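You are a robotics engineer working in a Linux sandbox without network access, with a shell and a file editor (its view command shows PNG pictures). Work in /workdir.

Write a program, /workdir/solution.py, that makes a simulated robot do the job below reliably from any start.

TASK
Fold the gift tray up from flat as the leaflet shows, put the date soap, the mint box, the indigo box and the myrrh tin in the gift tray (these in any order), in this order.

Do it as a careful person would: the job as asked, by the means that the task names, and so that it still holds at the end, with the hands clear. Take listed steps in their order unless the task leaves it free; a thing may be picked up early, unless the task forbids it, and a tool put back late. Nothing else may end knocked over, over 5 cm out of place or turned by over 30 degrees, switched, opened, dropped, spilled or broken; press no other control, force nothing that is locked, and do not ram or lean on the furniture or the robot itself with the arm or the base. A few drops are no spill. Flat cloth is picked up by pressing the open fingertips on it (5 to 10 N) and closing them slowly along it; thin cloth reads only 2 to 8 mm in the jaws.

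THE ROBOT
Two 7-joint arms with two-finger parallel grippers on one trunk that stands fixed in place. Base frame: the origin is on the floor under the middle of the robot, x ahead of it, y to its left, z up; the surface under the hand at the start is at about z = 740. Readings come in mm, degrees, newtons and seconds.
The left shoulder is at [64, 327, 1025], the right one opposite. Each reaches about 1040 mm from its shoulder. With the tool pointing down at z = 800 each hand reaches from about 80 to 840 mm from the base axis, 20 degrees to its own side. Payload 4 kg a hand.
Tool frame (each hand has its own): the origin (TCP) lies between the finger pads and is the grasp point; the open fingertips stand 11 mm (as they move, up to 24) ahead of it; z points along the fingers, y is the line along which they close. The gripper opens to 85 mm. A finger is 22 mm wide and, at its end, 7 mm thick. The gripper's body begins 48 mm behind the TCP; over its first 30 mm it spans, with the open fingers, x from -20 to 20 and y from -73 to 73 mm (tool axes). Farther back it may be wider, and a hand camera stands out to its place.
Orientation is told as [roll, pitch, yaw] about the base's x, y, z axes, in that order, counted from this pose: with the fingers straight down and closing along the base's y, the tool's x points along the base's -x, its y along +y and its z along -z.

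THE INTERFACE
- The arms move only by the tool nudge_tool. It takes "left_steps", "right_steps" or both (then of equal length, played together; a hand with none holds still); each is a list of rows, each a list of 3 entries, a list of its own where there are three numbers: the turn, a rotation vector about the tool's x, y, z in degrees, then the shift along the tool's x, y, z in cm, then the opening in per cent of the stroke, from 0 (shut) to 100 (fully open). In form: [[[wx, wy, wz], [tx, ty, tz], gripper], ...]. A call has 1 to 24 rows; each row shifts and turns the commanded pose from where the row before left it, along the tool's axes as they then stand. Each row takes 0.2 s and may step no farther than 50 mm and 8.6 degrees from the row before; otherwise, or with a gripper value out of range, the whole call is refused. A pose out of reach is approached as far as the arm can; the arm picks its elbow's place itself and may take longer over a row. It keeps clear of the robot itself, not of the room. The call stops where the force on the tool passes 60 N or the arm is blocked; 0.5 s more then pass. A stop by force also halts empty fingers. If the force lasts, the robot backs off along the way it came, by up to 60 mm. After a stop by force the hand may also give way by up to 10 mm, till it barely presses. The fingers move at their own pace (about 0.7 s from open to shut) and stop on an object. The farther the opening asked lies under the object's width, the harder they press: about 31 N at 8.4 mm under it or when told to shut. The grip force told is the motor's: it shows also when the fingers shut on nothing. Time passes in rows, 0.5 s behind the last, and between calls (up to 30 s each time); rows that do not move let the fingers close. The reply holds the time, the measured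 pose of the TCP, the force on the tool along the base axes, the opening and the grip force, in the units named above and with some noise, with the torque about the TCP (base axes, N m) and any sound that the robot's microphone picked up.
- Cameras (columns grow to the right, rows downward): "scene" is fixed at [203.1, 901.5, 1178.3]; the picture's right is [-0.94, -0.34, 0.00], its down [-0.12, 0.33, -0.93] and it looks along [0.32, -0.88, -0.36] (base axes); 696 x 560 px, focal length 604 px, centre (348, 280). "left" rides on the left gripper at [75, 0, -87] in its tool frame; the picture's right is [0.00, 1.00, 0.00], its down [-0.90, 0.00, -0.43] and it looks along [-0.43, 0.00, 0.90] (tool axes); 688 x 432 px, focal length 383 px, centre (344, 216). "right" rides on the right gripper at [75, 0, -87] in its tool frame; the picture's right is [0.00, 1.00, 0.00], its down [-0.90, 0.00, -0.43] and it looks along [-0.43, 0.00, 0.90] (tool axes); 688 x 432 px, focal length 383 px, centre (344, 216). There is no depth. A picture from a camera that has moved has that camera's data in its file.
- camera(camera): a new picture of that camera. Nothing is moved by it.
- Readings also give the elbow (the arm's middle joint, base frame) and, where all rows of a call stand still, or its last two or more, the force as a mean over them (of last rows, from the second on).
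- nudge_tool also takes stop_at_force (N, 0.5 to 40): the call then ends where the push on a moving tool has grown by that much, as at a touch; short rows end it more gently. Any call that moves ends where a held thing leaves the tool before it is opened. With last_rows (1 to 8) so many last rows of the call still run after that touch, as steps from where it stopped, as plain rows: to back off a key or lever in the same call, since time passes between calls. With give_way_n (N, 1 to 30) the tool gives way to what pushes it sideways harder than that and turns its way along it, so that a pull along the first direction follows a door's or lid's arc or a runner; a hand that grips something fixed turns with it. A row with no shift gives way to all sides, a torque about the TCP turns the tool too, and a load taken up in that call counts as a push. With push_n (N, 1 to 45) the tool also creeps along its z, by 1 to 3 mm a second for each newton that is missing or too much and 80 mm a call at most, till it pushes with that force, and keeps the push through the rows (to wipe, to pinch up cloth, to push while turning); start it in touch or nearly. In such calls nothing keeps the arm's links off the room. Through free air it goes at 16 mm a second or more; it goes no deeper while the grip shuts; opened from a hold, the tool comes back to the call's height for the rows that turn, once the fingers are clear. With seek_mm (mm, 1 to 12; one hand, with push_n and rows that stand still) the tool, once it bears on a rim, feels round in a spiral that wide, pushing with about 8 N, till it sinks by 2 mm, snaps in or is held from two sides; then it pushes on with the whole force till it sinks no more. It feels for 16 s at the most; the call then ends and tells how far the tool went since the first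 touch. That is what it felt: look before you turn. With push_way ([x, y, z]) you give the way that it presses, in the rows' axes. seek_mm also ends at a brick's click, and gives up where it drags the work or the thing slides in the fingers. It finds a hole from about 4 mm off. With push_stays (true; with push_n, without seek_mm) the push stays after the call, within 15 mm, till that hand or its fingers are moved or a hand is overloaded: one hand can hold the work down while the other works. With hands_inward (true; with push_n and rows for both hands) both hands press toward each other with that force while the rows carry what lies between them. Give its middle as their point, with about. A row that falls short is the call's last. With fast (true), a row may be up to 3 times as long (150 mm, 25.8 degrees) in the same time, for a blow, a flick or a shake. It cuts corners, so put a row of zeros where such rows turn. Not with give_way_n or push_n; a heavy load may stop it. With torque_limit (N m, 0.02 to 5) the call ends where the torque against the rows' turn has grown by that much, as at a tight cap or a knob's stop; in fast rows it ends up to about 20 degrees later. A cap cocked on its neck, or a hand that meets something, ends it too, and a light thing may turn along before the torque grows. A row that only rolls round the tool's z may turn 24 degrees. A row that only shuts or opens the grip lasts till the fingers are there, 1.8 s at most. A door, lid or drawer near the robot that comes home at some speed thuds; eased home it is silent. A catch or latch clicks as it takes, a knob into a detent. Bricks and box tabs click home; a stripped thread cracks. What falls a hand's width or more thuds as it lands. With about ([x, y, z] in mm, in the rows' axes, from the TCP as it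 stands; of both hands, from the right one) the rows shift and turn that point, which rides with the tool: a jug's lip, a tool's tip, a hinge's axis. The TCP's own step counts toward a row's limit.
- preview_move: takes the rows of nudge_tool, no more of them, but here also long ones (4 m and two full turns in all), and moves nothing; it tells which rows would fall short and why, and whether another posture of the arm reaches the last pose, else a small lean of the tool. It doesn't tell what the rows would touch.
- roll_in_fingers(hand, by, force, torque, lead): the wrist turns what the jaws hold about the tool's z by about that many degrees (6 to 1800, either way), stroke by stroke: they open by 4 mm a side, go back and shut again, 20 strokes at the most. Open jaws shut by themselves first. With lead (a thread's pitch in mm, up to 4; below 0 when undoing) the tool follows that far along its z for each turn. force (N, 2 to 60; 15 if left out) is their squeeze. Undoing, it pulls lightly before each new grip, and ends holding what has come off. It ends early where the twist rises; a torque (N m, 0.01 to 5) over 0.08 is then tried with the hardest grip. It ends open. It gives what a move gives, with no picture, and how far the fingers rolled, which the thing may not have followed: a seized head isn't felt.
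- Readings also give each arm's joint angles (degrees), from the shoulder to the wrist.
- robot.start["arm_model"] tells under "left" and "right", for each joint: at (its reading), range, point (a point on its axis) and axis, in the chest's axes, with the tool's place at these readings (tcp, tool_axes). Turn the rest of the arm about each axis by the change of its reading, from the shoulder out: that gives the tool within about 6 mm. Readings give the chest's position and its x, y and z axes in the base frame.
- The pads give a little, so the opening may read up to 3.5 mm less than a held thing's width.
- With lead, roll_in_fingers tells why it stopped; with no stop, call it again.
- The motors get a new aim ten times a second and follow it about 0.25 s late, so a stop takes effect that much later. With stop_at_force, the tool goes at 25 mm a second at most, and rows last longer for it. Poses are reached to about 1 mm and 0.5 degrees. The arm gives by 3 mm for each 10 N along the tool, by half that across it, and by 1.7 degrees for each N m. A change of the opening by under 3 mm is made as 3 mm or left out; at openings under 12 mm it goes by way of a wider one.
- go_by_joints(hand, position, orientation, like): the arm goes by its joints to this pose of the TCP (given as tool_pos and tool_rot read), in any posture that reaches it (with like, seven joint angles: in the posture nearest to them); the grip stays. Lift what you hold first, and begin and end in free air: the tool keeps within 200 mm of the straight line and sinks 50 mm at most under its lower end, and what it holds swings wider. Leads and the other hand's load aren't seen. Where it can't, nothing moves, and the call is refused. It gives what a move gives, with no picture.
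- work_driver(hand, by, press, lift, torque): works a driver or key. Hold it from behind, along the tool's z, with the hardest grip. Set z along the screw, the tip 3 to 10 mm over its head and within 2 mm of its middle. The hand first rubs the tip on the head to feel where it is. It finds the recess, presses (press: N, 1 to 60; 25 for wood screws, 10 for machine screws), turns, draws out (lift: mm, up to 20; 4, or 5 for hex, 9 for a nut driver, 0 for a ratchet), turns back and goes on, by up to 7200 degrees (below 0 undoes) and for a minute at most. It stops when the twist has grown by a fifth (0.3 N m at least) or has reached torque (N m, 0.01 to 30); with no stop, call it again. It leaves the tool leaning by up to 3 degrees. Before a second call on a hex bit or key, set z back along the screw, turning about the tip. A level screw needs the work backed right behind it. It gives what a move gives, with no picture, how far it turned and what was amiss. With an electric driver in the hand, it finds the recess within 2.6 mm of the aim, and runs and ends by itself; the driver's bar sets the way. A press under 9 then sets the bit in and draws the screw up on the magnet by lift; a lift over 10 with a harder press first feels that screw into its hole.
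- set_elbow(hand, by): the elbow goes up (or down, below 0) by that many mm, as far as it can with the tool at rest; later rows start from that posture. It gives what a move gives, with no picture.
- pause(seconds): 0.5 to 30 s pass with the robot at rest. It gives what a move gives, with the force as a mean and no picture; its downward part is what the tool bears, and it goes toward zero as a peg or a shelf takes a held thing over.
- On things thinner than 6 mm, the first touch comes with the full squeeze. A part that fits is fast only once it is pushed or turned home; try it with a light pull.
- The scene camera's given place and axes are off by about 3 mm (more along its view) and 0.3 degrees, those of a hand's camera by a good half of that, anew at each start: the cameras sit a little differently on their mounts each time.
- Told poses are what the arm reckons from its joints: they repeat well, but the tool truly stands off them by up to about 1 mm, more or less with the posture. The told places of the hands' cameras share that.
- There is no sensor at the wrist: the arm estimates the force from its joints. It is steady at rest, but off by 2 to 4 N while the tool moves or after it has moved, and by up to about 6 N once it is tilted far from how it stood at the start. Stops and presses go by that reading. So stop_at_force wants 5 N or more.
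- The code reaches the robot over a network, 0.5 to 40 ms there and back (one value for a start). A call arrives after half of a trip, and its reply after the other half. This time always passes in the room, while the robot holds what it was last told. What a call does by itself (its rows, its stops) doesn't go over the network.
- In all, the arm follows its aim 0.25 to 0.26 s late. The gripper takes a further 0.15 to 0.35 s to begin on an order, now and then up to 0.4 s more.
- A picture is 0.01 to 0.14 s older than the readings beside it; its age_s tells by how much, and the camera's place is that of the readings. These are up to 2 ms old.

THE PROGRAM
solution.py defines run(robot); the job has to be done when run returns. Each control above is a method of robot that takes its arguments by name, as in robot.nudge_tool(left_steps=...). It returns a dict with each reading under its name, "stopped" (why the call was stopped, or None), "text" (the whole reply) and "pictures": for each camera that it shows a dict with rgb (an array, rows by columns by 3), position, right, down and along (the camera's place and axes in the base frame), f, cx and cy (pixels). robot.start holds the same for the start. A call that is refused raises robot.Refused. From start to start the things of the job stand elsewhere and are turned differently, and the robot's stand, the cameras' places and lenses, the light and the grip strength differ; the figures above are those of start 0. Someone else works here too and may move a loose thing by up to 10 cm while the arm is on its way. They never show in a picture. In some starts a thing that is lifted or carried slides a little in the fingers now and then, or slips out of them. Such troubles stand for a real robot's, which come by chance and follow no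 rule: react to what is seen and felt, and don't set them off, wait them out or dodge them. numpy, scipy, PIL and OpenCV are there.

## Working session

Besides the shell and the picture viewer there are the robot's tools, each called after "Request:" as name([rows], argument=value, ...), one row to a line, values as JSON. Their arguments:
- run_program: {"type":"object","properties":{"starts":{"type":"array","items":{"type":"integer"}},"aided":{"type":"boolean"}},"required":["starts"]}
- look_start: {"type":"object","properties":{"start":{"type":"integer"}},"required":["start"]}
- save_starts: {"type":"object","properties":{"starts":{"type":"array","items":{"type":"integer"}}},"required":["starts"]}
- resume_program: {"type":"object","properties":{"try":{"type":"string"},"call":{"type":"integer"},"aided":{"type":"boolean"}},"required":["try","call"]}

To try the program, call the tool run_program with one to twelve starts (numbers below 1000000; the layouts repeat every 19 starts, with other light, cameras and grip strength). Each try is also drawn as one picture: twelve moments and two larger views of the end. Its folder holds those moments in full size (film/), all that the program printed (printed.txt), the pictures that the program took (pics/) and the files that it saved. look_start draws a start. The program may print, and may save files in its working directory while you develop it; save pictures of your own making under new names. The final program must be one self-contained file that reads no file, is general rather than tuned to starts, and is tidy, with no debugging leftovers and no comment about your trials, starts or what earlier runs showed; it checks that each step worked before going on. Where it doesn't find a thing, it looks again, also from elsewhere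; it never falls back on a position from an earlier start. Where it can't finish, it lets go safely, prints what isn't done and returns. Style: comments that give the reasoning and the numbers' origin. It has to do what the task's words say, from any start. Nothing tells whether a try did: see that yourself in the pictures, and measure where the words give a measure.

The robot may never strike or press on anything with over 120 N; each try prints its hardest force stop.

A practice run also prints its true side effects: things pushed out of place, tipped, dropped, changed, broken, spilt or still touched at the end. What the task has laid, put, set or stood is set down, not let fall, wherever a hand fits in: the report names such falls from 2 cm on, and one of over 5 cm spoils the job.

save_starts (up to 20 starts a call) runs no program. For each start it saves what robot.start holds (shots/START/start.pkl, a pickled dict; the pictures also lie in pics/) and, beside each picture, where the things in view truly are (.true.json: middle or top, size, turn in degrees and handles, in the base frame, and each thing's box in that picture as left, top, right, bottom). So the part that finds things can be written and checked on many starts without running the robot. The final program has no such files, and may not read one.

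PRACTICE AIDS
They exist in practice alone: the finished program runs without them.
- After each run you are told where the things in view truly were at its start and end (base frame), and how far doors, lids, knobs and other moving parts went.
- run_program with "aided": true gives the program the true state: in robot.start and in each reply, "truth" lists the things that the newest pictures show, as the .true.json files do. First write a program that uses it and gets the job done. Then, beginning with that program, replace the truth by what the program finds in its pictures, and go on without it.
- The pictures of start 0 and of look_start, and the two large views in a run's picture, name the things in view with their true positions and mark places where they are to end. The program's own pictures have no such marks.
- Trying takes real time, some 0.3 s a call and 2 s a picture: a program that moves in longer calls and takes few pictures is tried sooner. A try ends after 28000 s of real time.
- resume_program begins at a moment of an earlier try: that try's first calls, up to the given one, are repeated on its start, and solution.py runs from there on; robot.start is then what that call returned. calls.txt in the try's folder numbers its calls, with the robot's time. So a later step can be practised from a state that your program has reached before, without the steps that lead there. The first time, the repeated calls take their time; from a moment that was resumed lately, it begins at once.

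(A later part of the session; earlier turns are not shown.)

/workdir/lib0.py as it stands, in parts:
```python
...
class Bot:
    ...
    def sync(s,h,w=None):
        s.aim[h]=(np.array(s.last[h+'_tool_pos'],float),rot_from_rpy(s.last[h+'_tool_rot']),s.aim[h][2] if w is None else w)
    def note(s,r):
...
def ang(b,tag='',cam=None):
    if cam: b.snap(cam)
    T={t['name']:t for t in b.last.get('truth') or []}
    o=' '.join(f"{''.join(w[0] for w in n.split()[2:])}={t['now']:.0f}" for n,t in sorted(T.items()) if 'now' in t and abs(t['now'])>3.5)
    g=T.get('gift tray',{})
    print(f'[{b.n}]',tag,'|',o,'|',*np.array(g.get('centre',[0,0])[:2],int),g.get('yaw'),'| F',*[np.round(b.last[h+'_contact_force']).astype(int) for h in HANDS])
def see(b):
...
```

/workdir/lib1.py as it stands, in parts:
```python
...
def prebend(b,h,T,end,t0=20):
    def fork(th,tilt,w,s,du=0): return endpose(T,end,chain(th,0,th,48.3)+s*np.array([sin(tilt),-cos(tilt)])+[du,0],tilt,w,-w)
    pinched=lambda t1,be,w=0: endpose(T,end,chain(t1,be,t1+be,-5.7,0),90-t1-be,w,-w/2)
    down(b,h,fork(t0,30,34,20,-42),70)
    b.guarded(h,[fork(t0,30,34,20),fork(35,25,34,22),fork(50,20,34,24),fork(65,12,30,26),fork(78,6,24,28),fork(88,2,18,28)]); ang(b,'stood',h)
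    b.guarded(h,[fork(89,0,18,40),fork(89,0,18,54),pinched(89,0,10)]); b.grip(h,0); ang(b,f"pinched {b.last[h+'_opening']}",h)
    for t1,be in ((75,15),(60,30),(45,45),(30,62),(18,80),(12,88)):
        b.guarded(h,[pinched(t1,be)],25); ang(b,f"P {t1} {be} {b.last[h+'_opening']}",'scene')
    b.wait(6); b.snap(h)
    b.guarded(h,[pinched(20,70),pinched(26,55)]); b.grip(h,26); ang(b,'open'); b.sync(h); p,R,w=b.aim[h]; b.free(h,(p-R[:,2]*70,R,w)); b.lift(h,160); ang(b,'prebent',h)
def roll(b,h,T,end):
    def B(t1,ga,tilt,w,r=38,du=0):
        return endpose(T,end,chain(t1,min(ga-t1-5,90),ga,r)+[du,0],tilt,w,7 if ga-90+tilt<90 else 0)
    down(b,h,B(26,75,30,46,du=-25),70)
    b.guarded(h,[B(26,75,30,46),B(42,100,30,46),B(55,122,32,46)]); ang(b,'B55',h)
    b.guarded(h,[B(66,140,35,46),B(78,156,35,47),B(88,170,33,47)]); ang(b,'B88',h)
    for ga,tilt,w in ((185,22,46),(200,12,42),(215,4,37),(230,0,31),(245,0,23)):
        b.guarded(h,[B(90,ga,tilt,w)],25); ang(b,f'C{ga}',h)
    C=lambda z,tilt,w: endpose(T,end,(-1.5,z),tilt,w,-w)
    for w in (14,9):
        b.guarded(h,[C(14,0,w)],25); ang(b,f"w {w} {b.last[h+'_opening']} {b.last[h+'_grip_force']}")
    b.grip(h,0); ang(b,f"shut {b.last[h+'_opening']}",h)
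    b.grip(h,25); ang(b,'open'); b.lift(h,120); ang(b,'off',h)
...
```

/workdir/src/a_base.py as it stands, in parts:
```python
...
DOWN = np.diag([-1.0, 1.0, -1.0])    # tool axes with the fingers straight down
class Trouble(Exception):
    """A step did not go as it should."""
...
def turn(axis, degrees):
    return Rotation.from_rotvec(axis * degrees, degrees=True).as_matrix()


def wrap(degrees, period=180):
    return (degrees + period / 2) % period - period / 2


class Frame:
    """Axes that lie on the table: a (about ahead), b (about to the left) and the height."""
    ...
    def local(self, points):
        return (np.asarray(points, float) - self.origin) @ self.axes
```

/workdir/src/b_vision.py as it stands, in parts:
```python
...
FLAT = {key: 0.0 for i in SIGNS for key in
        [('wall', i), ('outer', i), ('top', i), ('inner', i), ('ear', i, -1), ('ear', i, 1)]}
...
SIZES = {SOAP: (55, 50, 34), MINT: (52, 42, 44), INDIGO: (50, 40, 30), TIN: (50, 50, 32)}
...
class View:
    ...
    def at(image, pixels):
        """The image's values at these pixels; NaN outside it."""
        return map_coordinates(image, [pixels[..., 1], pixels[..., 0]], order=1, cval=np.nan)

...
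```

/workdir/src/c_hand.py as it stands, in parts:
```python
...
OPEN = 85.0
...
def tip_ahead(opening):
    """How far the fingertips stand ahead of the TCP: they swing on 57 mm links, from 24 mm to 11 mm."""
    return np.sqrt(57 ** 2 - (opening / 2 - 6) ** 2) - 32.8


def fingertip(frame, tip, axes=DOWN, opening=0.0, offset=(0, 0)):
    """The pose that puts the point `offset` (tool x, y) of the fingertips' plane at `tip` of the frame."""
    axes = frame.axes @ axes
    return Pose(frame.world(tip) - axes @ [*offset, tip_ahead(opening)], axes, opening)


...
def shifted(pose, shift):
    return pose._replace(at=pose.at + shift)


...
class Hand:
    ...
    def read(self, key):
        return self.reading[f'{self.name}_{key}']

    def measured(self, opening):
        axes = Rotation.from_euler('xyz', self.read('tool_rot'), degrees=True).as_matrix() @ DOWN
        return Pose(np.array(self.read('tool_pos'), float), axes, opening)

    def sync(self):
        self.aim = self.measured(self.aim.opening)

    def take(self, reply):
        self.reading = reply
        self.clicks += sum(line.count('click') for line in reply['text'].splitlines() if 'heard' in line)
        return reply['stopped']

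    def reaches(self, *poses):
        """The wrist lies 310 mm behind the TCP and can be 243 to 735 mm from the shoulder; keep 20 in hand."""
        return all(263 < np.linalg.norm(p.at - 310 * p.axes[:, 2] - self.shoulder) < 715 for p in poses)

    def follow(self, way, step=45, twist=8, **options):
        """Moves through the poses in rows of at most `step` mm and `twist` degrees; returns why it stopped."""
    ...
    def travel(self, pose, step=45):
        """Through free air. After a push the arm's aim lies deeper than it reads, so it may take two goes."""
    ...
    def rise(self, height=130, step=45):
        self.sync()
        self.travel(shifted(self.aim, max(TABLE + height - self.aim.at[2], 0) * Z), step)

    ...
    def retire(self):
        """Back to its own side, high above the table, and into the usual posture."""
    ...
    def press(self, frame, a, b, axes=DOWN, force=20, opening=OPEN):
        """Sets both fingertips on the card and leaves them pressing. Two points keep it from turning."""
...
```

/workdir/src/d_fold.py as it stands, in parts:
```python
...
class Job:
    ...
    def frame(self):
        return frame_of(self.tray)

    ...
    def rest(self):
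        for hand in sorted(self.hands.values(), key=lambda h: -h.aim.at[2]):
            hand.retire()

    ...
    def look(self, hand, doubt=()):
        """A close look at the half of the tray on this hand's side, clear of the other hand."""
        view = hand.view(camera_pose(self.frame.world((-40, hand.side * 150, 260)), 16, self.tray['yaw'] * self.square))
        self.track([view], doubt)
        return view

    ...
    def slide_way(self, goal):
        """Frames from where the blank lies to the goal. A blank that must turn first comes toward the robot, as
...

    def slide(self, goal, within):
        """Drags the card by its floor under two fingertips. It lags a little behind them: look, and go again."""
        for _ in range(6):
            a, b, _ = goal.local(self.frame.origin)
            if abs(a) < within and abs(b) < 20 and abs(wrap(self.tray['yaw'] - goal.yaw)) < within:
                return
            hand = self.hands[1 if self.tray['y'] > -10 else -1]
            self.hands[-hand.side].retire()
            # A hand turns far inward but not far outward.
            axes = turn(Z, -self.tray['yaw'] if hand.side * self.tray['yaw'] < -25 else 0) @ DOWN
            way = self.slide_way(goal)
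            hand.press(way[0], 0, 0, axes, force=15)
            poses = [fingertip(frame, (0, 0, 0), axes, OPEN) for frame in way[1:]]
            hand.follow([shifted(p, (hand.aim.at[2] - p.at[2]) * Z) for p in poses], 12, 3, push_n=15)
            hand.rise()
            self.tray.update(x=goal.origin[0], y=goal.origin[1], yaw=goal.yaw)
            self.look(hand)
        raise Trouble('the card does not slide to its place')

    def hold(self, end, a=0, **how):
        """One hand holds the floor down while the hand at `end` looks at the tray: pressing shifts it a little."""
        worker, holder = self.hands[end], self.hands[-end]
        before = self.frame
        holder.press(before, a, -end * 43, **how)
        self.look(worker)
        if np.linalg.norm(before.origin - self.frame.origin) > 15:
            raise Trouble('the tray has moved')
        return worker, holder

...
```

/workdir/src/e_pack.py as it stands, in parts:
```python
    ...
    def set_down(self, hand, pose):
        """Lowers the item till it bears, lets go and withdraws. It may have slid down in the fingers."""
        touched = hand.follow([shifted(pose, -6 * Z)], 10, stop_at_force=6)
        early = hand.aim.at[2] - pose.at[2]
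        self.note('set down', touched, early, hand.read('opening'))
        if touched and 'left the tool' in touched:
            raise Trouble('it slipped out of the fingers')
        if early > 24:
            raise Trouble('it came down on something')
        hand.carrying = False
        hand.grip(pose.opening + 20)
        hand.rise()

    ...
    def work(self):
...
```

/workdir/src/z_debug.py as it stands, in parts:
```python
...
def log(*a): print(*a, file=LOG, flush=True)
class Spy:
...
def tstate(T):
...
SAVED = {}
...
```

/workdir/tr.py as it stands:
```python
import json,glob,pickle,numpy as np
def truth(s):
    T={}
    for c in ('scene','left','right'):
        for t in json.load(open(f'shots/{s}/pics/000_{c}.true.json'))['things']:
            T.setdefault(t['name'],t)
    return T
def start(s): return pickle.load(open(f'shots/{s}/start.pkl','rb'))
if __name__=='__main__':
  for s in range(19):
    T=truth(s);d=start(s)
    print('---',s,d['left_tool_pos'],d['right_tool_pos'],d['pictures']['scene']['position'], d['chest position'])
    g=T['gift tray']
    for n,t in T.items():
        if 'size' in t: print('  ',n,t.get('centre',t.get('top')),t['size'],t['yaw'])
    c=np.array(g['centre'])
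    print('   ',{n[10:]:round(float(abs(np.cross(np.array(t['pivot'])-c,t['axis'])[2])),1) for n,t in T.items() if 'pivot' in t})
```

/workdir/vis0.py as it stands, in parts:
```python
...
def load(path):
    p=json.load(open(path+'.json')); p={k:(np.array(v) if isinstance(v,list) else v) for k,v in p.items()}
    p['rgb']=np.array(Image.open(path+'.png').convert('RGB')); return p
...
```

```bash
            crowded = self.gap(np.linspace(here, spot, 30), name) < 55 or self.tray['wall', 1] > 45
            self.carry(hand, pose, 65 if crowded else 15)
            self.set_down(hand, pose)
            self.items[name].update(x=spot[0], y=spot[1])
            hand.retire()

    def pack(self, name):
        """Two rows of two: 62 mm apart across the tray and 84 mm along it, where the fingers need room."""
        hand, _, pose_in = self.pick(name)
        free = [slot for slot in ((31, 42), (-31, 42), (31, -42), (-31, -42)) if slot not in self.packed.values()]
        slot = max(free, key=lambda s: hand.side * s[1])
        pose = shifted(pose_in(Frame(*self.frame.world((*slot, 0))[:2], self.tray['yaw'])), 2 * Z)
        self.carry(hand, pose, 66)
        self.set_down(hand, pose)
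        self.packed[name] = slot
        self.items.pop(name)
        hand.retire()

    # ------------------------------------------------------------ the whole

    def attempt(self, what, step, *args):
        for _ in range(3):
            try:
                self.survey()
                return step(*args)
            except Trouble as trouble:
                print(f'{what}: {trouble}')
                self.note('trouble')
                raise
        raise Trouble(what)

    def to_edge(self):
        self.make_room()
        self.slide(self.edge_site(), 8)
        self.rest()
        self.calibrate()

    def work(self):
        self.attempt('edge', self.to_edge)
        self.attempt('start far wall', self.start_far_wall)
        for side in SIGNS:
            self.attempt('wall', self.fold_wall, side)
        self.attempt('inner', lambda: self.slide(self.inner_site(), 12))
        for end in SIGNS:
            self.attempt('ears', self.fold_ears, end)
        for end in SIGNS:
            self.attempt('end', self.close_end, end)
        for name in SIZES:
            self.attempt(name, self.pack, name)
        self.survey()


def grasp_pose(name, frame, lean, size):
    """Pads 22 mm down the item's sides, 10 mm over the table at least; a lean is about the closing line."""
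    axes = turn(Y, lean) @ DOWN
    tips = max(SIZES[name][2] - 22, 10)
    return fingertip(frame, (tips + 10) * Z + 10 * axes[:, 2], axes, size)


def run(robot):
    Job(robot).work()
E
cat >> src/b_vision.py <<'E'


MAP_CORNER, MAP_SIZE, MAP_STEP = np.array([160, -740]), (800, 1480), 4


def bare_table(views):
    """A map of how far each place is from anything but bare table (grey, or stained orange)."""
    bare = False
    for view in views:
        plain = (view.rgb[..., 2] > 0.45) & (view.red < 0.15) & (view.bright < 1.5)
        bare = bare | (view.plan(np.float32(plain), MAP_CORNER, MAP_SIZE, 0, MAP_STEP) > 0.5)
    return cv2.distanceTransform(cv2.medianBlur(np.uint8(bare), 3), cv2.DIST_L2, 5) * MAP_STEP
E
cat > src/z_debug.py <<'E'


# ======== debug only
import pickle, traceback, time
np.set_printoptions(suppress=True, precision=1, linewidth=200)
LOG = open('log.txt', 'w')
def log(*a): print(*a, file=LOG, flush=True)
class Spy:
    def __init__(s, r, n=0):
        s.r, s.n, s.truth, s.Refused, s.start, s.t, s.all = r, n, {}, r.Refused, r.start, 0, {}
    def __getattr__(s, k):
        def call(**kw):
            out = getattr(s.r, k)(**kw); s.n += 1; s.t = out.get('time_s', s.t)
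            if out.get('truth'):
                s.truth = {t['name']: t for t in out['truth']}
                if k == 'camera': s.all[s.n] = s.truth
            if out.get('stopped') and 'as was asked' not in out['stopped']: log('   STOP', s.n, out['stopped'][:150])
            for l in out['text'].split('\n'):
                if not l.startswith(('left', 'right', 'chest', 'time', 'stop')) and k != 'camera': log('   TEXT', s.n, l[:200])
            return out
        return call
SPY = None
def tstate(T):
    g = T.get('gift tray')
    if not g: return {}
    st = dict(x=g['centre'][0], y=g['centre'][1], yaw=g['yaw'] % 180 - 90); F = frame_of(st)
    for n, t in T.items():
        if 'now' in t:
            a, b, _ = F.local(t['pivot']); a, b = int(np.sign(a)), int(np.sign(b))
            st[('ear', a, b) if 'ear' in n else ('outer', b) if 'outer' in n else ('top', b) if 'top' in n else ('inner', b) if 'inner' in n else ('wall', a)] = t['now']
    return st
def kname(k): return k if isinstance(k, str) else k[0][0] + ''.join('-+'[i > 0] for i in k[1:])
def show(st, T):
    return ' '.join(f"{kname(k)}={v:.{1 if isinstance(k, str) else 0}f}" + (f"/{T[k]:.0f}" if k in T else '') for k, v in st.items() if isinstance(k, str) or abs(v) > 3.5 or abs(T.get(k, 0)) > 3.5)
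def note(self, tag, *w):
    T = tstate(SPY.truth); h = f'[{SPY.n} {SPY.t:.0f}s] {tag}'
    if tag == 'track': log(h, show(w[0], T), f"q={w[1]:.2f} e={w[2]['x']:.1f},{w[2]['y']:.1f}")
    elif tag == 'calibrated': log(h, show(w[0], T), round(w[1], 2), *[x.fix.round(2).tolist() for x in self.hands.values()], self.edge.origin, round(self.edge.yaw, 2))
    elif tag == 'survey': log(h, *[f"{n[:4]} {s['x']:.0f},{s['y']:.0f} {q:.2f}" for n, (s, q) in w[0].items() if s])
    elif tag == 'close look':
        t = SPY.truth.get(w[0], {}); log(h, w[0], w[1] and np.array([w[1]['x'], w[1]['y'], w[1]['yaw']]), t.get('centre'), t.get('yaw'), t.get('tilt'), np.array(w[2:]))
    else: log(h, *[round(float(x), 1) if isinstance(x, float) else str(x)[:40] for x in w], '|', ' '.join(f'{kname(k)}={v:.0f}' for k, v in T.items() if isinstance(k, str) or abs(v) > 3.5), '| F', *[np.round(x.read('contact_force')).astype(int) for x in self.hands.values()])
    if tag in ('track', 'survey', 'calibrated'):
        SAVED[SPY.n] = dict(tray=self.tray if tag != 'track' else w[0], edge=self.edge and (*self.edge.origin[:2], self.edge.yaw), items={k: dict(v) for k, v in self.items.items()}, packed=dict(self.packed), fix={s: x.fix for s, x in self.hands.items()})
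SAVED = {}
Job.note = note
_run = run
def run(robot):
    global SPY
    SPY = Spy(robot)
    try: _run(SPY)
    except Exception:
        log(traceback.format_exc()); print(traceback.format_exc()[-300:])
    finally:
        pickle.dump((SPY.all, SAVED), open('truth.pkl', 'wb'))
E
cat > build.sh <<'E'
#!/bin/bash
cd /workdir; cat src/[a-e]_*.py > solution.py
for f in "$@"; do cat src/$f.py >> solution.py; done
python -m py_compile solution.py
E
chmod +x build.sh; ./build.sh z_debug; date
```

```text
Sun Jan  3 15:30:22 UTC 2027
```

Request:
run_program(starts=[11], aided=true)

```text
start 11: the program ran to its end; ended at 17 s after 16 calls; force stops 0; side effects: none; picture: runs/035_start11/film.png
truly, at the start (base frame, mm): gift tray middle [407.0, -12.0, 741.0], turned -54.0 degrees; date soap middle [484.0, 187.0, 757.0], turned 24.0 degrees; gift tray inside top [410.0, -10.0, 742.0], turned -54.0 degrees; mint box middle [287.0, 224.0, 762.0], turned -169.0 degrees; indigo box middle [508.0, -349.0, 755.0], turned -129.0 degrees; myrrh tin middle [296.0, -398.0, 756.0], turned 124.0 degrees; gift tray right inner wall middle [518.0, -164.0, 741.0], turned to 0.0 degrees (shut 90.0, open 0.0); gift tray right wall top middle [502.0, -142.0, 741.0], turned to 0.0 degrees (shut 90.0, open 0.0); gift tray right front ear middle [412.0, -173.0, 741.0], turned to 0.0 degrees (shut 90.0, open 0.0); gift tray right outer wall middle [485.0, -119.0, 741.0], turned to 0.0 degrees (shut 90.0, open 0.0); gift tray left back ear middle [401.0, 148.0, 741.0], turned to 0.0 degrees (shut 90.0, open 0.0); gift tray right back ear middle [558.0, -66.0, 741.0], turned to 0.0 degrees (shut 90.0, open 0.0); gift tray back wall middle [481.0, 42.0, 741.0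], turned to 0.0 degrees (shut 90.0, open 0.0); gift tray left outer wall middle [329.0, 94.0, 741.0], turned to 0.0 degrees (shut 90.0, open 0.0); gift tray left wall top middle [312.0, 117.0, 741.0], turned to 0.0 degrees (shut 90.0, open 0.0); leaflet middle [686.0, 67.0, 873.0], turned -82.0 degrees
truly, at the end (base frame, mm): gift tray middle [407.0, -12.0, 741.0], turned -54.0 degrees; date soap middle [484.0, 187.0, 757.0], turned 24.0 degrees; gift tray inside top [410.0, -10.0, 742.0], turned -54.0 degrees; mint box middle [287.0, 224.0, 762.0], turned -169.0 degrees; indigo box middle [508.0, -349.0, 755.0], turned -129.0 degrees; myrrh tin middle [296.0, -398.0, 756.0], turned 124.0 degrees; gift tray left back ear middle [401.0, 148.0, 741.0], turned to 0.0 degrees (shut 90.0, open 0.0); gift tray back wall middle [481.0, 42.0, 741.0], turned to 0.0 degrees (shut 90.0, open 0.0); leaflet middle [686.0, 67.0, 873.0], turned -82.0 degrees; gift tray left outer wall middle [329.0, 94.0, 741.0], turned to 0.0 degrees (shut 90.0, open 0.0); gift tray left wall top middle [312.0, 117.0, 741.0], turned to 0.0 degrees (shut 90.0, open 0.0); gift tray left inner wall middle [295.0, 139.0, 741.0], turned to 0.0 degrees (shut 90.0, open 0.0); gift tray right back ear middle [558.0, -66.0, 741.0], turned to 0.0 degrees (shut 90.0, open 0.0); gift tray left front ear middle [255.0, 41.0, 741.0], turned to 0.0 degrees (shut 90.0, open 0.0); gift tray front wall middle [333.0, -67.0, 741.0], turned to 0.0 degrees (shut 90.0, open 0.0); gift tray right outer wall middle [485.0, -119.0, 741.0], turned to 0.0 degrees (shut 90.0, open 0.0)
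truly, parts that move: gift tray right inner wall turns from 90 (shut) to 0 (open) degrees: 0 at the start, 0 to 0 on the way, 0 at the end; gift tray right wall top turns from 90 (shut) to 0 (open) degrees: 0 at the start, 0 to 0 on the way, 0 at the end; gift tray right front ear turns from 90 (shut) to 0 (open) degrees: 0 at the start, 0 to 0 on the way, 0 at the end; gift tray right outer wall turns from 90 (shut) to 0 (open) degrees: 0 at the start, 0 to 0 on the way, 0 at the end; gift tray left back ear turns from 90 (shut) to 0 (open) degrees: 0 at the start, 0 to 0 on the way, 0 at the end; gift tray right back ear turns from 90 (shut) to 0 (open) degrees: 0 at the start, 0 to 0 on the way, 0 at the end; gift tray back wall turns from 90 (shut) to 0 (open) degrees: 0 at the start, 0 to 0 on the way, 0 at the end; gift tray left outer wall turns from 90 (shut) to 0 (open) degrees: 0 at the start, 0 to 0 on the way, 0 at the end
in = self.pick(name)
                         ~~~~~~~~~^^^^^^
  File "solution.py", line 953, in pick
    size = SIZES[name][abs(wrap(yaw + skew - seen['yaw'])) < 45]
           ~~~~~~~~~~~^^^^^^^^^^^^^^^^^^^^^^^^^^^^^^^^^^^^^^^^^^
TypeError: tuple indices must be integers or slices, not numpy.bool
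```

```bash
cd /workdir && sed -i "s/size = SIZES\[name\]\[abs(wrap(yaw + skew - seen\['yaw'\])) < 45\]/size = SIZES[name][1 if abs(wrap(yaw + skew - seen['yaw'])) < 45 else 0]/" src/e_pack.py && cat > mock.py <<'E'
import sys,subprocess,glob,traceback
src=''.join(open(f).read() for f in sorted(glob.glob('src/[a-e]_*.py')))
open('/tmp/m.py','w').write(src); exec(compile(src,'/tmp/m.py','exec'))
from tr import truth,start
np.set_printoptions(suppress=True,precision=0,linewidth=200)
EDGE=[(348,2.6),(230,0),(270,0),(244,-1),(370,0),(250,0),(345,0),(340,0),(350,0),(350,0),(215,0),(209,-2),(280,0),(267,6.5),(207,-4),(330,0),(250,-6.4),(215,0),(375,0)]
class Fake:
    class Refused(Exception): pass
    def __init__(s,k):
        s.start=start(k); s.P={h:[np.array(s.start[h+'_tool_pos']),DOWN.copy(),85] for h in('left','right')}; s.n=0; s.warn={}; s.t=0
    def rep(s,why=None):
        s.n+=1; r={'stopped':why,'text':'heard: click, click'}
        for h,(p,R,w) in s.P.items():
            held=40<w<50 and w%1<0.01 or abs(w-34)<0.01 or abs(w-36)<0.01
            r.update({h+'_tool_pos':p.tolist(),h+'_tool_rot':Rotation.from_matrix(R@DOWN).as_euler('xyz',degrees=True).tolist(),h+'_opening':w+4 if s.job.picking else max(w,2.1),h+'_grip_force':25,h+'_contact_force':[0,0,0],h+'_mean force':[0,0,0]})
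        return r
    def nudge_tool(s,left_steps=None,right_steps=None,**kw):
        h='left' if left_steps else 'right'; rows=left_steps or right_steps; assert 1<=len(rows)<=24
        for w,t,g in rows:
            assert np.linalg.norm(w)<=8.6 and np.linalg.norm(t)<=5 and 0<=g<=100,(w,t,g)
            p,R,_=s.P[h]; s.P[h]=[p+R@np.array(t)*10,R@turn(np.array(w),1),round(g*.85,3)]; p,R,o=s.P[h]
            s.t+=max(0.2,np.linalg.norm(t)*0.4 if 'stop_at_force' in kw else 0)
            d=np.linalg.norm(p-309.5*R[:,2]-[60,330*(1 if h=='left' else -1),1025])
            if not 248<d<728:
                f=[x.name for x in traceback.extract_stack() if x.filename=='/tmp/m.py' and x.name not in('follow','travel','attempt','work','<lambda>')]
                s.warn[h[0]+':'+'>'.join(f[-3:])]=round(d)
            if kw.get('stop_at_force')==6 and (p+R[:,2]*tip_ahead(o))[2]<742: return s.rep('touch as was asked')
        s.t+=0.5
        return s.rep()
    def pause(s,seconds): s.t+=seconds; return s.rep()
    def go_by_joints(s,hand,position,orientation,like):
        s.P[hand][:2]=np.array(position),Rotation.from_euler('xyz',orientation,degrees=True).as_matrix()@DOWN; return s.rep()
    def camera(s,camera): s.n+=1; return {'pictures':{camera:s.start['pictures'][camera]}}
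for k in map(int,sys.argv[1:] or range(19)):
    T=truth(k); F=Fake(k); J=Job(F); F.job=J; J.picking=False; g=T['gift tray']
    J.tray=dict(FLAT,x=g['centre'][0],y=g['centre'][1],yaw=g['yaw']%180-90); J.edge=Frame(EDGE[k][0],0,EDGE[k][1])
    J.items={n:dict(x=T[n]['centre'][0],y=T[n]['centre'][1],yaw=T[n]['yaw'],z=0) for n in SIZES}
    b=np.zeros((200,370),np.uint8); b[(EDGE[k][0]-160)//4:190,35:335]=1; J.bare=cv2.distanceTransform(b,cv2.DIST_L2,5)*4
    Job.track=lambda s,*a,**kw:None; Job.survey=lambda s,*a,**kw:s.rest()
    fit_outline=lambda i,sh,g,*a,**kw:(g,1,{}); find_edge=lambda v:None
    find_item=lambda v,n,*a,**kw:(dict(J.items.get(n) or dict(x=0,y=0,yaw=0,z=2)),1)
    parked=[]
    def note(s,tag,*w):
        if tag=='close look': s.picking=True; parked.append(f"{w[0][:2]}{w[2]:.0f}/{w[3]}")
        if tag=='gripped': s.picking=False
    Job.note=note
    try: J.work()
    except Exception: print(traceback.format_exc()[-500:])
    print(k,F.n,round(F.t),' '.join(parked),F.warn)
E
python mock.py
```

```text
0 317 542 in12/0 my0/0 da27/0 mi6/0 in12/0 my0/0 {}
1 327 551 mi-14/10 my0/0 da18/0 mi-14/0 in-29/0 my0/0 {}
2 328 550 mi42/0 my0/0 da-16/0 mi42/0 in9/0 my0/0 {}
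3 329 560 da34/0 mi-27/0 da34/0 mi-27/0 in33/0 my0/0 {}
4 306 532 da-32/0 da-32/0 mi35/0 in-14/0 my0/-10 {}
5 316 539 da8/0 da8/0 mi17/0 in-6/0 my0/0 {}
6 295 519 da-30/0 mi42/0 in36/0 my0/0 {}
7 320 548 da-22/0 mi14/0 da-22/0 mi14/0 in-28/0 my0/-10 {}
8 317 539 da42/0 mi-16/0 da42/0 mi-16/0 in-42/0 my0/-10 {}
9 318 546 in22/-10 my0/0 da21/0 mi22/0 in22/0 my0/0 {}
10 316 539 mi-35/0 da-40/0 mi-35/0 in-37/0 my0/0 {}
11 328 555 da24/0 mi11/10 da24/0 mi11/0 in-39/0 my0/10 {}
12 305 524 da7/0 da7/0 mi10/0 in8/0 my0/0 {}
13 305 528 da-23/0 mi-19/0 in4/0 my0/0 {}
14 328 560 da29/0 mi14/0 da29/0 mi14/0 in-28/0 my0/0 {}
15 294 513 da-39/0 mi-7/0 in42/0 my0/0 {}
16 316 544 mi-29/0 da6/0 mi-29/0 in41/0 my0/0 {}
17 317 540 in24/0 da-1/10 mi39/0 in24/0 my0/0 {}
18 317 545 da-42/0 in36/0 da-42/0 mi-6/0 in36/0 my0/0 {}
```

```bash
cd /workdir && ./build.sh z_debug
```

```text
(no output)
```

Request:
run_program(starts=[11], aided=true)

```text
start 11: the program ran to its end; ended at 144 s after 94 calls; force stops 0; side effects: none; picture: runs/036_start11/film.png
truly, at the start (base frame, mm): gift tray middle [407.0, -12.0, 741.0], turned -54.0 degrees; date soap middle [484.0, 187.0, 757.0], turned 24.0 degrees; gift tray inside top [410.0, -10.0, 742.0], turned -54.0 degrees; mint box middle [287.0, 224.0, 762.0], turned -169.0 degrees; indigo box middle [508.0, -349.0, 755.0], turned -129.0 degrees; myrrh tin middle [296.0, -398.0, 756.0], turned 124.0 degrees; gift tray right inner wall middle [518.0, -164.0, 741.0], turned to 0.0 degrees (shut 90.0, open 0.0); gift tray right wall top middle [502.0, -142.0, 741.0], turned to 0.0 degrees (shut 90.0, open 0.0); gift tray right front ear middle [412.0, -173.0, 741.0], turned to 0.0 degrees (shut 90.0, open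 0.0); gift tray right outer wall middle [485.0, -119.0, 741.0], turned to 0.0 degrees (shut 90.0, open 0.0); gift tray left back ear middle [401.0, 148.0, 741.0], turned to 0.0 degrees (shut 90.0, open 0.0); gift tray right back ear middle [558.0, -66.0, 741.0], turned to 0.0 degrees (shut 90.0, open 0.0); gift tray back wall middle [481.0, 42.0, 741.0], turned to 0.0 degrees (shut 90.0, open 0.0); gift tray left outer wall middle [329.0, 94.0, 741.0], turned to 0.0 degrees (shut 90.0, open 0.0); gift tray left wall top middle [312.0, 117.0, 741.0], turned to 0.0 degrees (shut 90.0, open 0.0); leaflet middle [686.0, 67.0, 873.0], turned -82.0 degrees
truly, at the end (base frame, mm): gift tray middle [320.0, -4.0, 741.0], turned -69.0 degrees; date soap middle [511.0, 267.0, 757.0], turned 24.0 degrees; gift tray inside top [324.0, -3.0, 742.0], turned -69.0 degrees; mint box middle [352.0, 359.0, 762.0], turned -170.0 degrees; indigo box middle [508.0, -349.0, 755.0], turned -129.0 degrees; myrrh tin middle [296.0, -398.0, 756.0], turned 124.0 degrees; gift tray left back ear middle [356.0, 152.0, 741.0], turned to 0.0 degrees (shut 90.0, open 0.0); gift tray left outer wall middle [272.0, 119.0, 741.0], turned to 0.0 degrees (shut 90.0, open 0.0); gift tray left wall top middle [262.0, 145.0, 741.0], turned to -0.0 degrees (shut 90.0, open 0.0); gift tray left inner wall middle [252.0, 171.0, 741.0], turned to -0.0 degrees (shut 90.0, open 0.0); gift tray back wall middle [406.0, 29.0, 741.0], turned to 0.1 degrees (shut 90.0, open 0.0); gift tray left front ear middle [187.0, 87.0, 741.0], turned to 0.1 degrees (shut 90.0, open 0.0); gift tray front wall middle [234.0, -38.0, 741.0], turned to 0.1 degrees (shut 90.0, open 0.0); gift tray right back ear middle [452.0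, -96.0, 741.0], turned to 0.0 degrees (shut 90.0, open 0.0); gift tray right outer wall middle [367.0, -128.0, 741.0], turned to 0.0 degrees (shut 90.0, open 0.0); gift tray right wall top middle [378.0, -154.0, 741.0], turned to 0.0 degrees (shut 90.0, open 0.0)
truly, parts that move: gift tray right inner wall turns from 90 (shut) to 0 (open) degrees: 0 at the start, 0 to 0 on the way, 0 at the end; gift tray right wall top turns from 90 (shut) to 0 (open) degrees: 0 at the start, 0 to 0 on the way, 0 at the end; gift tray right front ear turns from 90 (shut) to 0 (open) degrees: 0 at the start, 0 to 0.1 on the way, 0.1 at the end; gift tray right outer wall turns from 90 (shut) to 0 (open) degrees: 0 at the start, 0 to 0 on the way, 0 at the end; gift tray left back ear turns from 90 (shut) to 0 (open) degrees: 0 at the start, 0 to 0.1 on the way, 0 at the end; gift tray right back ear turns from 90 (shut) to 0 (open) degrees: 0 at the start, 0 to 0 on the way, 0 at the end; gift tray back wall turns from 90 (shut) to 0 (open) degrees: 0 at the start, 0 to 0.1 on the way, 0.1 at the end; gift tray left outer wall turns from 90 (shut) to 0 (open) degrees: 0 at the start, 0 to 0.1 on the way, 0 at the end
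edge: the card does not slide to its place
empt
    return step(*args)
  File "solution.py", line 1057, in to_edge
    self.slide(self.edge_site(), 8)
    ~~~~~~~~~~^^^^^^^^^^^^^^^^^^^^^
  File "solution.py", line 702, in slide
    raise Trouble('the card does not slide to its place')
<run_path>.Trouble: the card does not slide to its place
```

```bash
cd /workdir; cat $(ls -d runs/* | tail -1)/log.txt | cut -c1-220
```

```text
[14 14s] track x=408.1/407 y=-12.8/-12 yaw=36.2/36 q=0.99 e=0.2,0.2
[14 14s] survey date 486,187 1.00 mint 288,223 0.98 indi 509,-349 1.00 myrr 296,-398 1.00
[16 17s] close look date soap [485.3 188.   24.1] [484.0, 187.0, 757.0] 24.0 0 [24.  0.]
[19 24s] gripped date soap 50 50.0 17.8 | x=407 y=-12 yaw=36 | F [-1  2  2] [0 0 1]
[22 27s] set down stopped in row 3 (left hand): the force  0.2 50.0 | x=407 y=-12 yaw=36 | F [ 0  2 -1] [0 0 1]
[28 34s] close look mint box [289.  224.8  10.6] [287.0, 224.0, 762.0] -169.0 0 [12.  0.]
[31 39s] gripped mint box 42 41.1 13.2 | x=407 y=-12 yaw=36 | F [-1  2  3] [0 0 1]
[34 43s] set down stopped in row 3 (left hand): the force  -0.3 41.1 | x=407 y=-12 yaw=36 | F [ 0 -2  1] [0 0 1]
   STOP 44 stopped in row 3 (right hand): the held thing left the tool; the commanded pose is now the measured one
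[47 66s] track x=347.5/347 y=-10.4/-10 yaw=26.6/27 q=1.00 e=0.4,0.5
   STOP 53 stopped in row 3 (right hand): the held thing left the tool; the commanded pose is now the measured one
[56 81s] track x=327.2/327 y=-5.8/-5 yaw=22.4/23 q=0.98 e=0.3,0.4
   STOP 64 stopped in row 3 (left hand): the held thing left the tool; the commanded pose is now the measured one
[67 101s] track x=326.3/324 y=-3.5/-5 yaw=22.2/22 q=0.98 e=0.5,0.4
   STOP 73 stopped in row 3 (left hand): the held thing left the tool; the commanded pose is now the measured one
[76 115s] track x=323.7/322 y=-4.3/-5 yaw=21.6/21 q=0.99 e=0.5,0.4
   STOP 82 stopped in row 3 (left hand): the held thing left the tool; the commanded pose is now the measured one
[85 129s] track x=322.3/321 y=-3.6/-5 yaw=21.5/21 q=0.98 e=0.5,0.4
   STOP 91 stopped in row 3 (left hand): the held thing left the tool; the commanded pose is now the measured one
[94 144s] track x=321.5/320 y=-3.7/-4 yaw=21.3/21 q=0.99 e=0.5,0.4
[94 144s] trouble | x=320 y=-4 yaw=21 | F [ 1 -1  2] [0 0 0]
Traceback (most recent call last):
  File "solution.py", line 1135, in run
    try: _run(SPY)
         ~~~~^^^^^
  File "solution.py", line 1084, in run
    Job(robot).work()
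    ~~~~~~~~~~~~~~~^^
  File "solution.py", line 1062, in work
    self.attempt('edge', self.to_edge)
    ~~~~~~~~~~~~^^^^^^^^^^^^^^^^^^^^^^
  File "solution.py", line 1048, in attempt
    return step(*args)
  File "solution.py", line 1057, in to_edge
    self.slide(self.edge_site(), 8)
    ~~~~~~~~~~^^^^^^^^^^^^^^^^^^^^^
  File "solution.py", line 702, in slide
    raise Trouble('the card does not slide to its place')
<run_path>.Trouble: the card does not slide to its place
```

```bash
cd /workdir && wc -l src/*.py | tail -1; sed -n 34,46p runs/036_start11/calls.txt | cut -c1-100; cat > mkstate.py <<'E'
import sys,glob,pickle,numpy as np
from tr import start
run=glob.glob(f'runs/{sys.argv[1]}*')[0]; n=int(sys.argv[2])
_,S=pickle.load(open(run+'/truth.pkl','rb')); k=max(i for i in S if i<=(int(sys.argv[3]) if len(sys.argv)>3 else n)); s=S[k]
f=lambda d:{a:round(float(b),2) for a,b in d.items()}
open('src/y_state.py','w').write(f'''
def restore(robot):
    global SPY
    robot.start.setdefault('arm_model',{ {h:{'point':v['point']} for h,v in start(0)['arm_model'].items() if h in('left','right')} })
    SPY=Spy(robot,{n}); J=Job(SPY)
    J.tray={f(s['tray'])}; J.edge=Frame(*{[float(x) for x in s['edge']]}); J.items={ {a:f(b) for a,b in s['items'].items()} }; J.packed={s['packed']}
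    for k,v in { {a:b.round(3).tolist() for a,b in s['fix'].items()} }.items(): J.hands[k].fix=np.array(v); J.hands[k].aim=J.hands[k].measured(min(85,J.hands[k].read('opening')))
    b=np.zeros((200,370),np.uint8); b[10:190,35:335]=1; J.bare=cv2.distanceTransform(b,cv2.DIST_L2,5)*4
    return J
def run(robot):
    try: trial(restore(robot))
    except Exception:
        log(traceback.format_exc()); print(traceback.format_exc()[-200:])
    finally: pickle.dump((SPY.all, SAVED), open('truth.pkl', 'wb'))
''')
print('state from',k)
E
python mkstate.py 036 38; cat > src/x_trial.py <<'E'
def trial(J):
    L,R=J.hands[1],J.hands[-1]
    J.slide(Frame(420,0,J.tray['yaw']),6) if 0 else None
    def one(hand,a,b,rel,d,dx=0,force=15):
        f=J.frame; axes=turn(Z,rel)@DOWN; hand.press(f,a,b,axes,force=force)
        poses=[fingertip(Frame(f.origin[0]+dx*t,f.origin[1],f.yaw+d*t),(a,b,0),axes,OPEN) for t in np.linspace(0,1,8)[1:]]
        hand.follow([shifted(p,(hand.aim.at[2]-p.at[2])*Z) for p in poses],12,3,push_n=force); J.note('pushed')
        hand.rise(); J.tray['yaw']+=d/2; J.look(hand); log('RESULT',a,b,rel,d,force,'->',J.frame.origin-f.origin,round(J.tray['yaw']-f.yaw,1))
    one(L,0,97,90,-25)
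    one(L,0,132,90,25)
    one(L,0,132,90,-25,force=7)
    L.retire()
    # both hands
    f=J.frame; d=25
    for h in (L,R):
        tips=lambda z: fingertip(f,(0,h.side*132,z),DOWN,0)
        h.travel(tips(60)); h.travel(tips(14)); h.follow([tips(-5)],5,stop_at_force=6); h.follow([h.aim]*4,push_n=12); 
    J.note('both')
    rows={}
    for h in (L,R):
        h.sync(); P=[fingertip(Frame(*f.origin[:2],f.yaw+d*t),(0,h.side*132,0),DOWN,0) for t in np.linspace(0,1,11)]
        rows[h.name+'_steps']=[[Rotation.from_matrix(a.axes.T@b.axes).as_rotvec(degrees=True).tolist(),(a.axes.T@(b.at-a.at)/10).tolist(),0] for a,b in zip(P,P[1:])]
    r=SPY.nudge_tool(**rows)
    for h in (L,R): h.take(r); h.sync()
    J.note('both moved')
    for h in (L,R): h.rise()
    R.retire(); J.tray['yaw']+=d/2; J.look(L); log('RESULT both',J.frame.origin-f.origin,round(J.tray['yaw']-f.yaw,1))
E
./build.sh z_debug y_state x_trial
```

```text
 1139 total
34 43.0 s nudge_tool
35 44.2 s nudge_tool
36 45.1 s nudge_tool
37 47.0 s nudge_tool
38 47.8 s go_by_joints
39 51.1 s nudge_tool
40 56.2 s nudge_tool
41 57.7 s nudge_tool
42 59.1 s nudge_tool
43 63.0 s nudge_tool
44 63.8 s nudge_tool
45 64.7 s nudge_tool
46 66.3 s nudge_tool
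state from 14
```

Request:
resume_program(try="036_start11", call=38, aided=true)

```text
start 11: the program ran to its end; ended at 131 s after 44 calls; force stops 0; side effects: none; picture: runs/037_start11/film.png
truly, at the start (base frame, mm): gift tray middle [407.0, -12.0, 741.0], turned -54.0 degrees; date soap middle [484.0, 187.0, 757.0], turned 24.0 degrees; gift tray inside top [410.0, -10.0, 742.0], turned -54.0 degrees; mint box middle [287.0, 224.0, 762.0], turned -169.0 degrees; indigo box middle [508.0, -349.0, 755.0], turned -129.0 degrees; myrrh tin middle [296.0, -398.0, 756.0], turned 124.0 degrees; gift tray right inner wall middle [518.0, -164.0, 741.0], turned to 0.0 degrees (shut 90.0, open 0.0); gift tray right wall top middle [502.0, -142.0, 741.0], turned to 0.0 degrees (shut 90.0, open 0.0); gift tray right front ear middle [412.0, -173.0, 741.0], turned to 0.0 degrees (shut 90.0, open 0.0); gift tray right outer wall middle [485.0, -119.0, 741.0], turned to 0.0 degrees (shut 90.0, open 0.0); gift tray left back ear middle [401.0, 148.0, 741.0], turned to 0.0 degrees (shut 90.0, open 0.0); gift tray right back ear middle [558.0, -66.0, 741.0], turned to 0.0 degrees (shut 90.0, open 0.0); gift tray back wall middle [481.0, 42.0, 741.0], turned to 0.0 degrees (shut 90.0, open 0.0); gift tray left outer wall middle [329.0, 94.0, 741.0], turned to 0.0 degrees (shut 90.0, open 0.0); gift tray left wall top middle [312.0, 117.0, 741.0], turned to 0.0 degrees (shut 90.0, open 0.0); leaflet middle [686.0, 67.0, 873.0], turned -82.0 degrees
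truly, at the end (base frame, mm): gift tray middle [423.0, -24.0, 741.0], turned -53.0 degrees; date soap middle [511.0, 267.0, 757.0], turned 24.0 degrees; gift tray inside top [427.0, -22.0, 742.0], turned -53.0 degrees; mint box middle [352.0, 359.0, 762.0], turned -170.0 degrees; indigo box middle [508.0, -349.0, 755.0], turned -129.0 degrees; myrrh tin middle [296.0, -398.0, 756.0], turned 124.0 degrees; gift tray left outer wall middle [343.0, 81.0, 741.0], turned to -0.0 degrees (shut 90.0, open 0.0); gift tray left wall top middle [326.0, 103.0, 741.0], turned to 0.2 degrees (shut 90.0, open 0.0); gift tray left inner wall middle [309.0, 125.0, 741.0], turned to -0.0 degrees (shut 90.0, open 0.0); gift tray left front ear middle [271.0, 26.0, 741.0], turned to 0.0 degrees (shut 90.0, open 0.0); gift tray left back ear middle [415.0, 136.0, 741.0], turned to 0.0 degrees (shut 90.0, open 0.0); gift tray front wall middle [350.0, -80.0, 741.0], turned to 0.0 degrees (shut 90.0, open 0.0); gift tray back wall middle [497.0, 32.0, 741.0], turned to 0.0 degrees (shut 90.0, open 0.0); gift tray right outer wall middle [504.0, -129.0, 741.0], turned to -0.0 degrees (shut 90.0, open 0.0); gift tray right front ear middle [432.0, -185.0, 741.0], turned to 0.0 degrees (shut 90.0, open 0.0); gift tray right back ear middle [576.0, -75.0, 741.0], turned to 0.0 degrees (shut 90.0, open 0.0)
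truly, parts that move: gift tray right inner wall turns from 90 (shut) to 0 (open) degrees: 0 at the start, 0 to 0 on the way, -0 at the end; gift tray right wall top turns from 90 (shut) to 0 (open) degrees: 0 at the start, 0 to 0.1 on the way, 0.1 at the end; gift tray right front ear turns from 90 (shut) to 0 (open) degrees: 0 at the start, 0 to 0 on the way, 0 at the end; gift tray right outer wall turns from 90 (shut) to 0 (open) degrees: 0 at the start, 0 to 0 on the way, -0 at the end; gift tray left back ear turns from 90 (shut) to 0 (open) degrees: 0 at the start, 0 to 0 on the way, 0 at the end; gift tray right back ear turns from 90 (shut) to 0 (open) degrees: 0 at the start, 0 to 0 on the way, 0 at the end; gift tray back wall turns from 90 (shut) to 0 (open) degrees: 0 at the start, 0 to 0 on the way, 0 at the end; gift tray left outer wall turns from 90 (shut) to 0 (open) degrees: 0 at the start, 0 to 0 on the way, -0 at the end
```

```bash
cd /workdir; cat $(ls -d runs/* | tail -1)/log.txt | grep -v STOP | cut -c1-220
```

```text
[43 61s] pushed | x=409 y=-34 yaw=22 | F [-7  1 16] [ 1 -1 -1]
[47 66s] track x=411.4/410 y=-33.0/-34 yaw=22.0/22 q=1.00 e=0.4,0.3
RESULT 0 97 90 -25 15 -> [ 94.6 -29.3   0. ] 24.0
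[52 80s] pushed | x=409 y=-36 yaw=43 | F [ 6  6 13] [ 1 -1 -1]
[56 86s] track x=407.1/406 y=-35.1/-36 yaw=42.9/43 q=0.99 e=0.4,0.4
RESULT 0 132 90 25 15 -> [-4.3 -2.1  0. ] 21.0
[61 100s] pushed | x=408 y=-36 yaw=22 | F [-3 -1  8] [ 1 -1 -1]
[64 105s] track x=409.8/408 y=-34.7/-36 yaw=21.8/22 q=0.97 e=0.3,0.4
RESULT 0 132 90 -25 7 -> [2.7 0.5 0. ] -21.1
[74 120s] both | x=408 y=-36 yaw=22 | F [-2  0 11] [-1 -1 12]
[75 123s] both moved | x=423 y=-24 yaw=37 | F [0 0 2] [-1 -2 10]
[82 131s] track x=424.9/423 y=-23.6/-24 yaw=37.4/37 q=1.00 e=0.3,0.3
RESULT both [15.1 11.1  0. ] 15.6
```

```bash
cd /workdir && python - <<'E'
s=open('src/d_fold.py').read()
a=s.index("    def slide(self, goal, within):"); b=s.index("    def hold(self, end")
s=s[:a]+'''    def slide(self, goal, within):
        """Drags the card under two fingertips. It lags a little behind them: look, and go again.

        A panel bears on its corners, and the floor's lie too far apart for the fingers to turn it. So the
        flat blank is taken by an end wall: the one nearer the robot, as the other end trails."""
        for _ in range(6):
            a, b, _ = goal.local(self.frame.origin)
            skew = wrap(self.tray['yaw'] - goal.yaw)
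            if abs(a) < within and abs(b) < 20 and abs(skew) < within:
                return
            way, near = self.slide_way(goal), 1 if skew > 0 else -1
            for hand in (self.hands[near], self.hands[-near]):
                b, axes = (132 * hand.side, turn(Z, 90 * hand.side) @ DOWN) if self.tray['wall', -1] < 25 else (0, DOWN)
                poses = [fingertip(frame, (0, b, 0), axes, OPEN) for frame in way]
                if hand.reaches(*poses):
                    break
            self.hands[-hand.side].retire()
            hand.press(way[0], 0, b, axes, force=12)
            hand.follow([shifted(p, (hand.aim.at[2] - p.at[2]) * Z) for p in poses[1:]], 12, 3, push_n=12)
            hand.rise()
            self.tray.update(x=goal.origin[0], y=goal.origin[1], yaw=goal.yaw)
            self.look(hand)
        raise Trouble('the card does not slide to its place')

'''+s[b:]
open('src/d_fold.py','w').write(s)
s=open('src/z_debug.py').read()
s=s.replace("tray=self.tray if tag != 'track' else w[0]","tray=dict(self.tray if tag != 'track' else w[0])")
s=s.replace("h = f'[{SPY.n} {SPY.t:.0f}s] {tag}'","h = f'[{SPY.n} {SPY.t:.0f}s] {tag}'")
s=s.replace("if out.get('stopped') and 'as was asked' not in out['stopped']:","if out.get('stopped') and 'as was asked' not in out['stopped'] and ('left the tool' not in out['stopped'] or 'track' not in LAST[0] and 'close' in LAST[0] or 'grip' in LAST[0]):")
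s=s.replace("SPY = None","SPY = None; LAST = ['']").replace("    T = tstate(SPY.truth); h =","    LAST[0] = tag; T = tstate(SPY.truth); h =")
open('src/z_debug.py','w').write(s)
E
python mock.py | cut -c1-200 | grep -v '{}'; cat > src/x_trial.py <<'E'
def trial(J):
    J.tray.update(x=408,y=-13,yaw=36.); J.work()
E
./build.sh z_debug y_state x_trial
```

```text
(no output)
```

Request:
resume_program(try="036_start11", call=38, aided=true)

```text
start 11: the program ran to its end; ended at 176 s after 71 calls; force stops 0; side effects: gift tray back is still touched; picture: runs/038_start11/film.png
truly, at the start (base frame, mm): gift tray middle [407.0, -12.0, 741.0], turned -54.0 degrees; date soap middle [484.0, 187.0, 757.0], turned 24.0 degrees; gift tray inside top [410.0, -10.0, 742.0], turned -54.0 degrees; mint box middle [287.0, 224.0, 762.0], turned -169.0 degrees; indigo box middle [508.0, -349.0, 755.0], turned -129.0 degrees; myrrh tin middle [296.0, -398.0, 756.0], turned 124.0 degrees; gift tray right inner wall middle [518.0, -164.0, 741.0], turned to 0.0 degrees (shut 90.0, open 0.0); gift tray right wall top middle [502.0, -142.0, 741.0], turned to 0.0 degrees (shut 90.0, open 0.0); gift tray right front ear middle [412.0, -173.0, 741.0], turned to 0.0 degrees (shut 90.0, open 0.0); gift tray right outer wall middle [485.0, -119.0, 741.0], turned to 0.0 degrees (shut 90.0, open 0.0); gift tray left back ear middle [401.0, 148.0, 741.0], turned to 0.0 degrees (shut 90.0, open 0.0); gift tray right back ear middle [558.0, -66.0, 741.0], turned to 0.0 degrees (shut 90.0, open 0.0); gift tray back wall middle [481.0, 42.0, 741.0], turned to 0.0 degrees (shut 90.0, open 0.0); gift tray left outer wall middle [329.0, 94.0, 741.0], turned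 to 0.0 degrees (shut 90.0, open 0.0); gift tray left wall top middle [312.0, 117.0, 741.0], turned to 0.0 degrees (shut 90.0, open 0.0); leaflet middle [686.0, 67.0, 873.0], turned -82.0 degrees
truly, at the end (base frame, mm): gift tray middle [319.0, -5.0, 741.0], turned -91.0 degrees; date soap middle [511.0, 267.0, 757.0], turned 24.0 degrees; gift tray inside top [323.0, -5.0, 742.0], turned -91.0 degrees; mint box middle [352.0, 359.0, 762.0], turned -170.0 degrees; indigo box middle [508.0, -349.0, 755.0], turned -129.0 degrees; myrrh tin middle [296.0, -398.0, 756.0], turned 124.0 degrees; gift tray back wall middle [411.0, -7.0, 741.0], turned to -0.0 degrees (shut 90.0, open 0.0); gift tray left back ear middle [412.0, 126.0, 741.0], turned to 0.0 degrees (shut 90.0, open 0.0); gift tray left outer wall middle [321.0, 127.0, 741.0], turned to 0.0 degrees (shut 90.0, open 0.0); gift tray left wall top middle [322.0, 155.0, 741.0], turned to 0.2 degrees (shut 90.0, open 0.0); gift tray right wall top middle [316.0, -165.0, 741.0], turned to -0.0 degrees (shut 90.0, open 0.0); gift tray right outer wall middle [317.0, -137.0, 741.0], turned to 0.0 degrees (shut 90.0, open 0.0); gift tray right inner wall middle [316.0, -193.0, 741.0], turned to -0.0 degrees (shut 90.0, open 0.0); gift tray left inner wall middle [322.0, 183.0, 741.0], turned to -0.0 degrees (shut 90.0, open 0.0); gift tray right back ear middle [407.0, -139.0, 741.0], turned to 0.0 degrees (shut 90.0, open 0.0); gift tray right front ear middle [226.0, -136.0, 741.0], turned to 0.0 degrees (shut 90.0, open 0.0)
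truly, parts that move: gift tray right inner wall turns from 90 (shut) to 0 (open) degrees: 0 at the start, 0 to 0 on the way, -0 at the end; gift tray right wall top turns from 90 (shut) to 0 (open) degrees: 0 at the start, 0 to 0 on the way, -0 at the end; gift tray right front ear turns from 90 (shut) to 0 (open) degrees: 0 at the start, 0 to 0 on the way, 0 at the end; gift tray right outer wall turns from 90 (shut) to 0 (open) degrees: 0 at the start, 0 to 0 on the way, 0 at the end; gift tray left back ear turns from 90 (shut) to 0 (open) degrees: 0 at the start, 0 to 0 on the way, 0 at the end; gift tray right back ear turns from 90 (shut) to 0 (open) degrees: 0 at the start, 0 to 0 on the way, 0 at the end; gift tray back wall turns from 90 (shut) to 0 (open) degrees: 0 at the start, 0 to 0 on the way, -0 at the end; gift tray left outer wall turns from 90 (shut) to 0 (open) degrees: 0 at the start, 0 to 0 on the way, 0 at the end
start far wall: the near wall does not jut out as it should
^^^^^^^^^^^^^^^^^^^^^^
  File "solution.py", line 728, in hold_at_edge
    raise Trouble('the near wall does not jut out as it should')
<run_path>.Trouble: the near wall does not jut out as it should
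```

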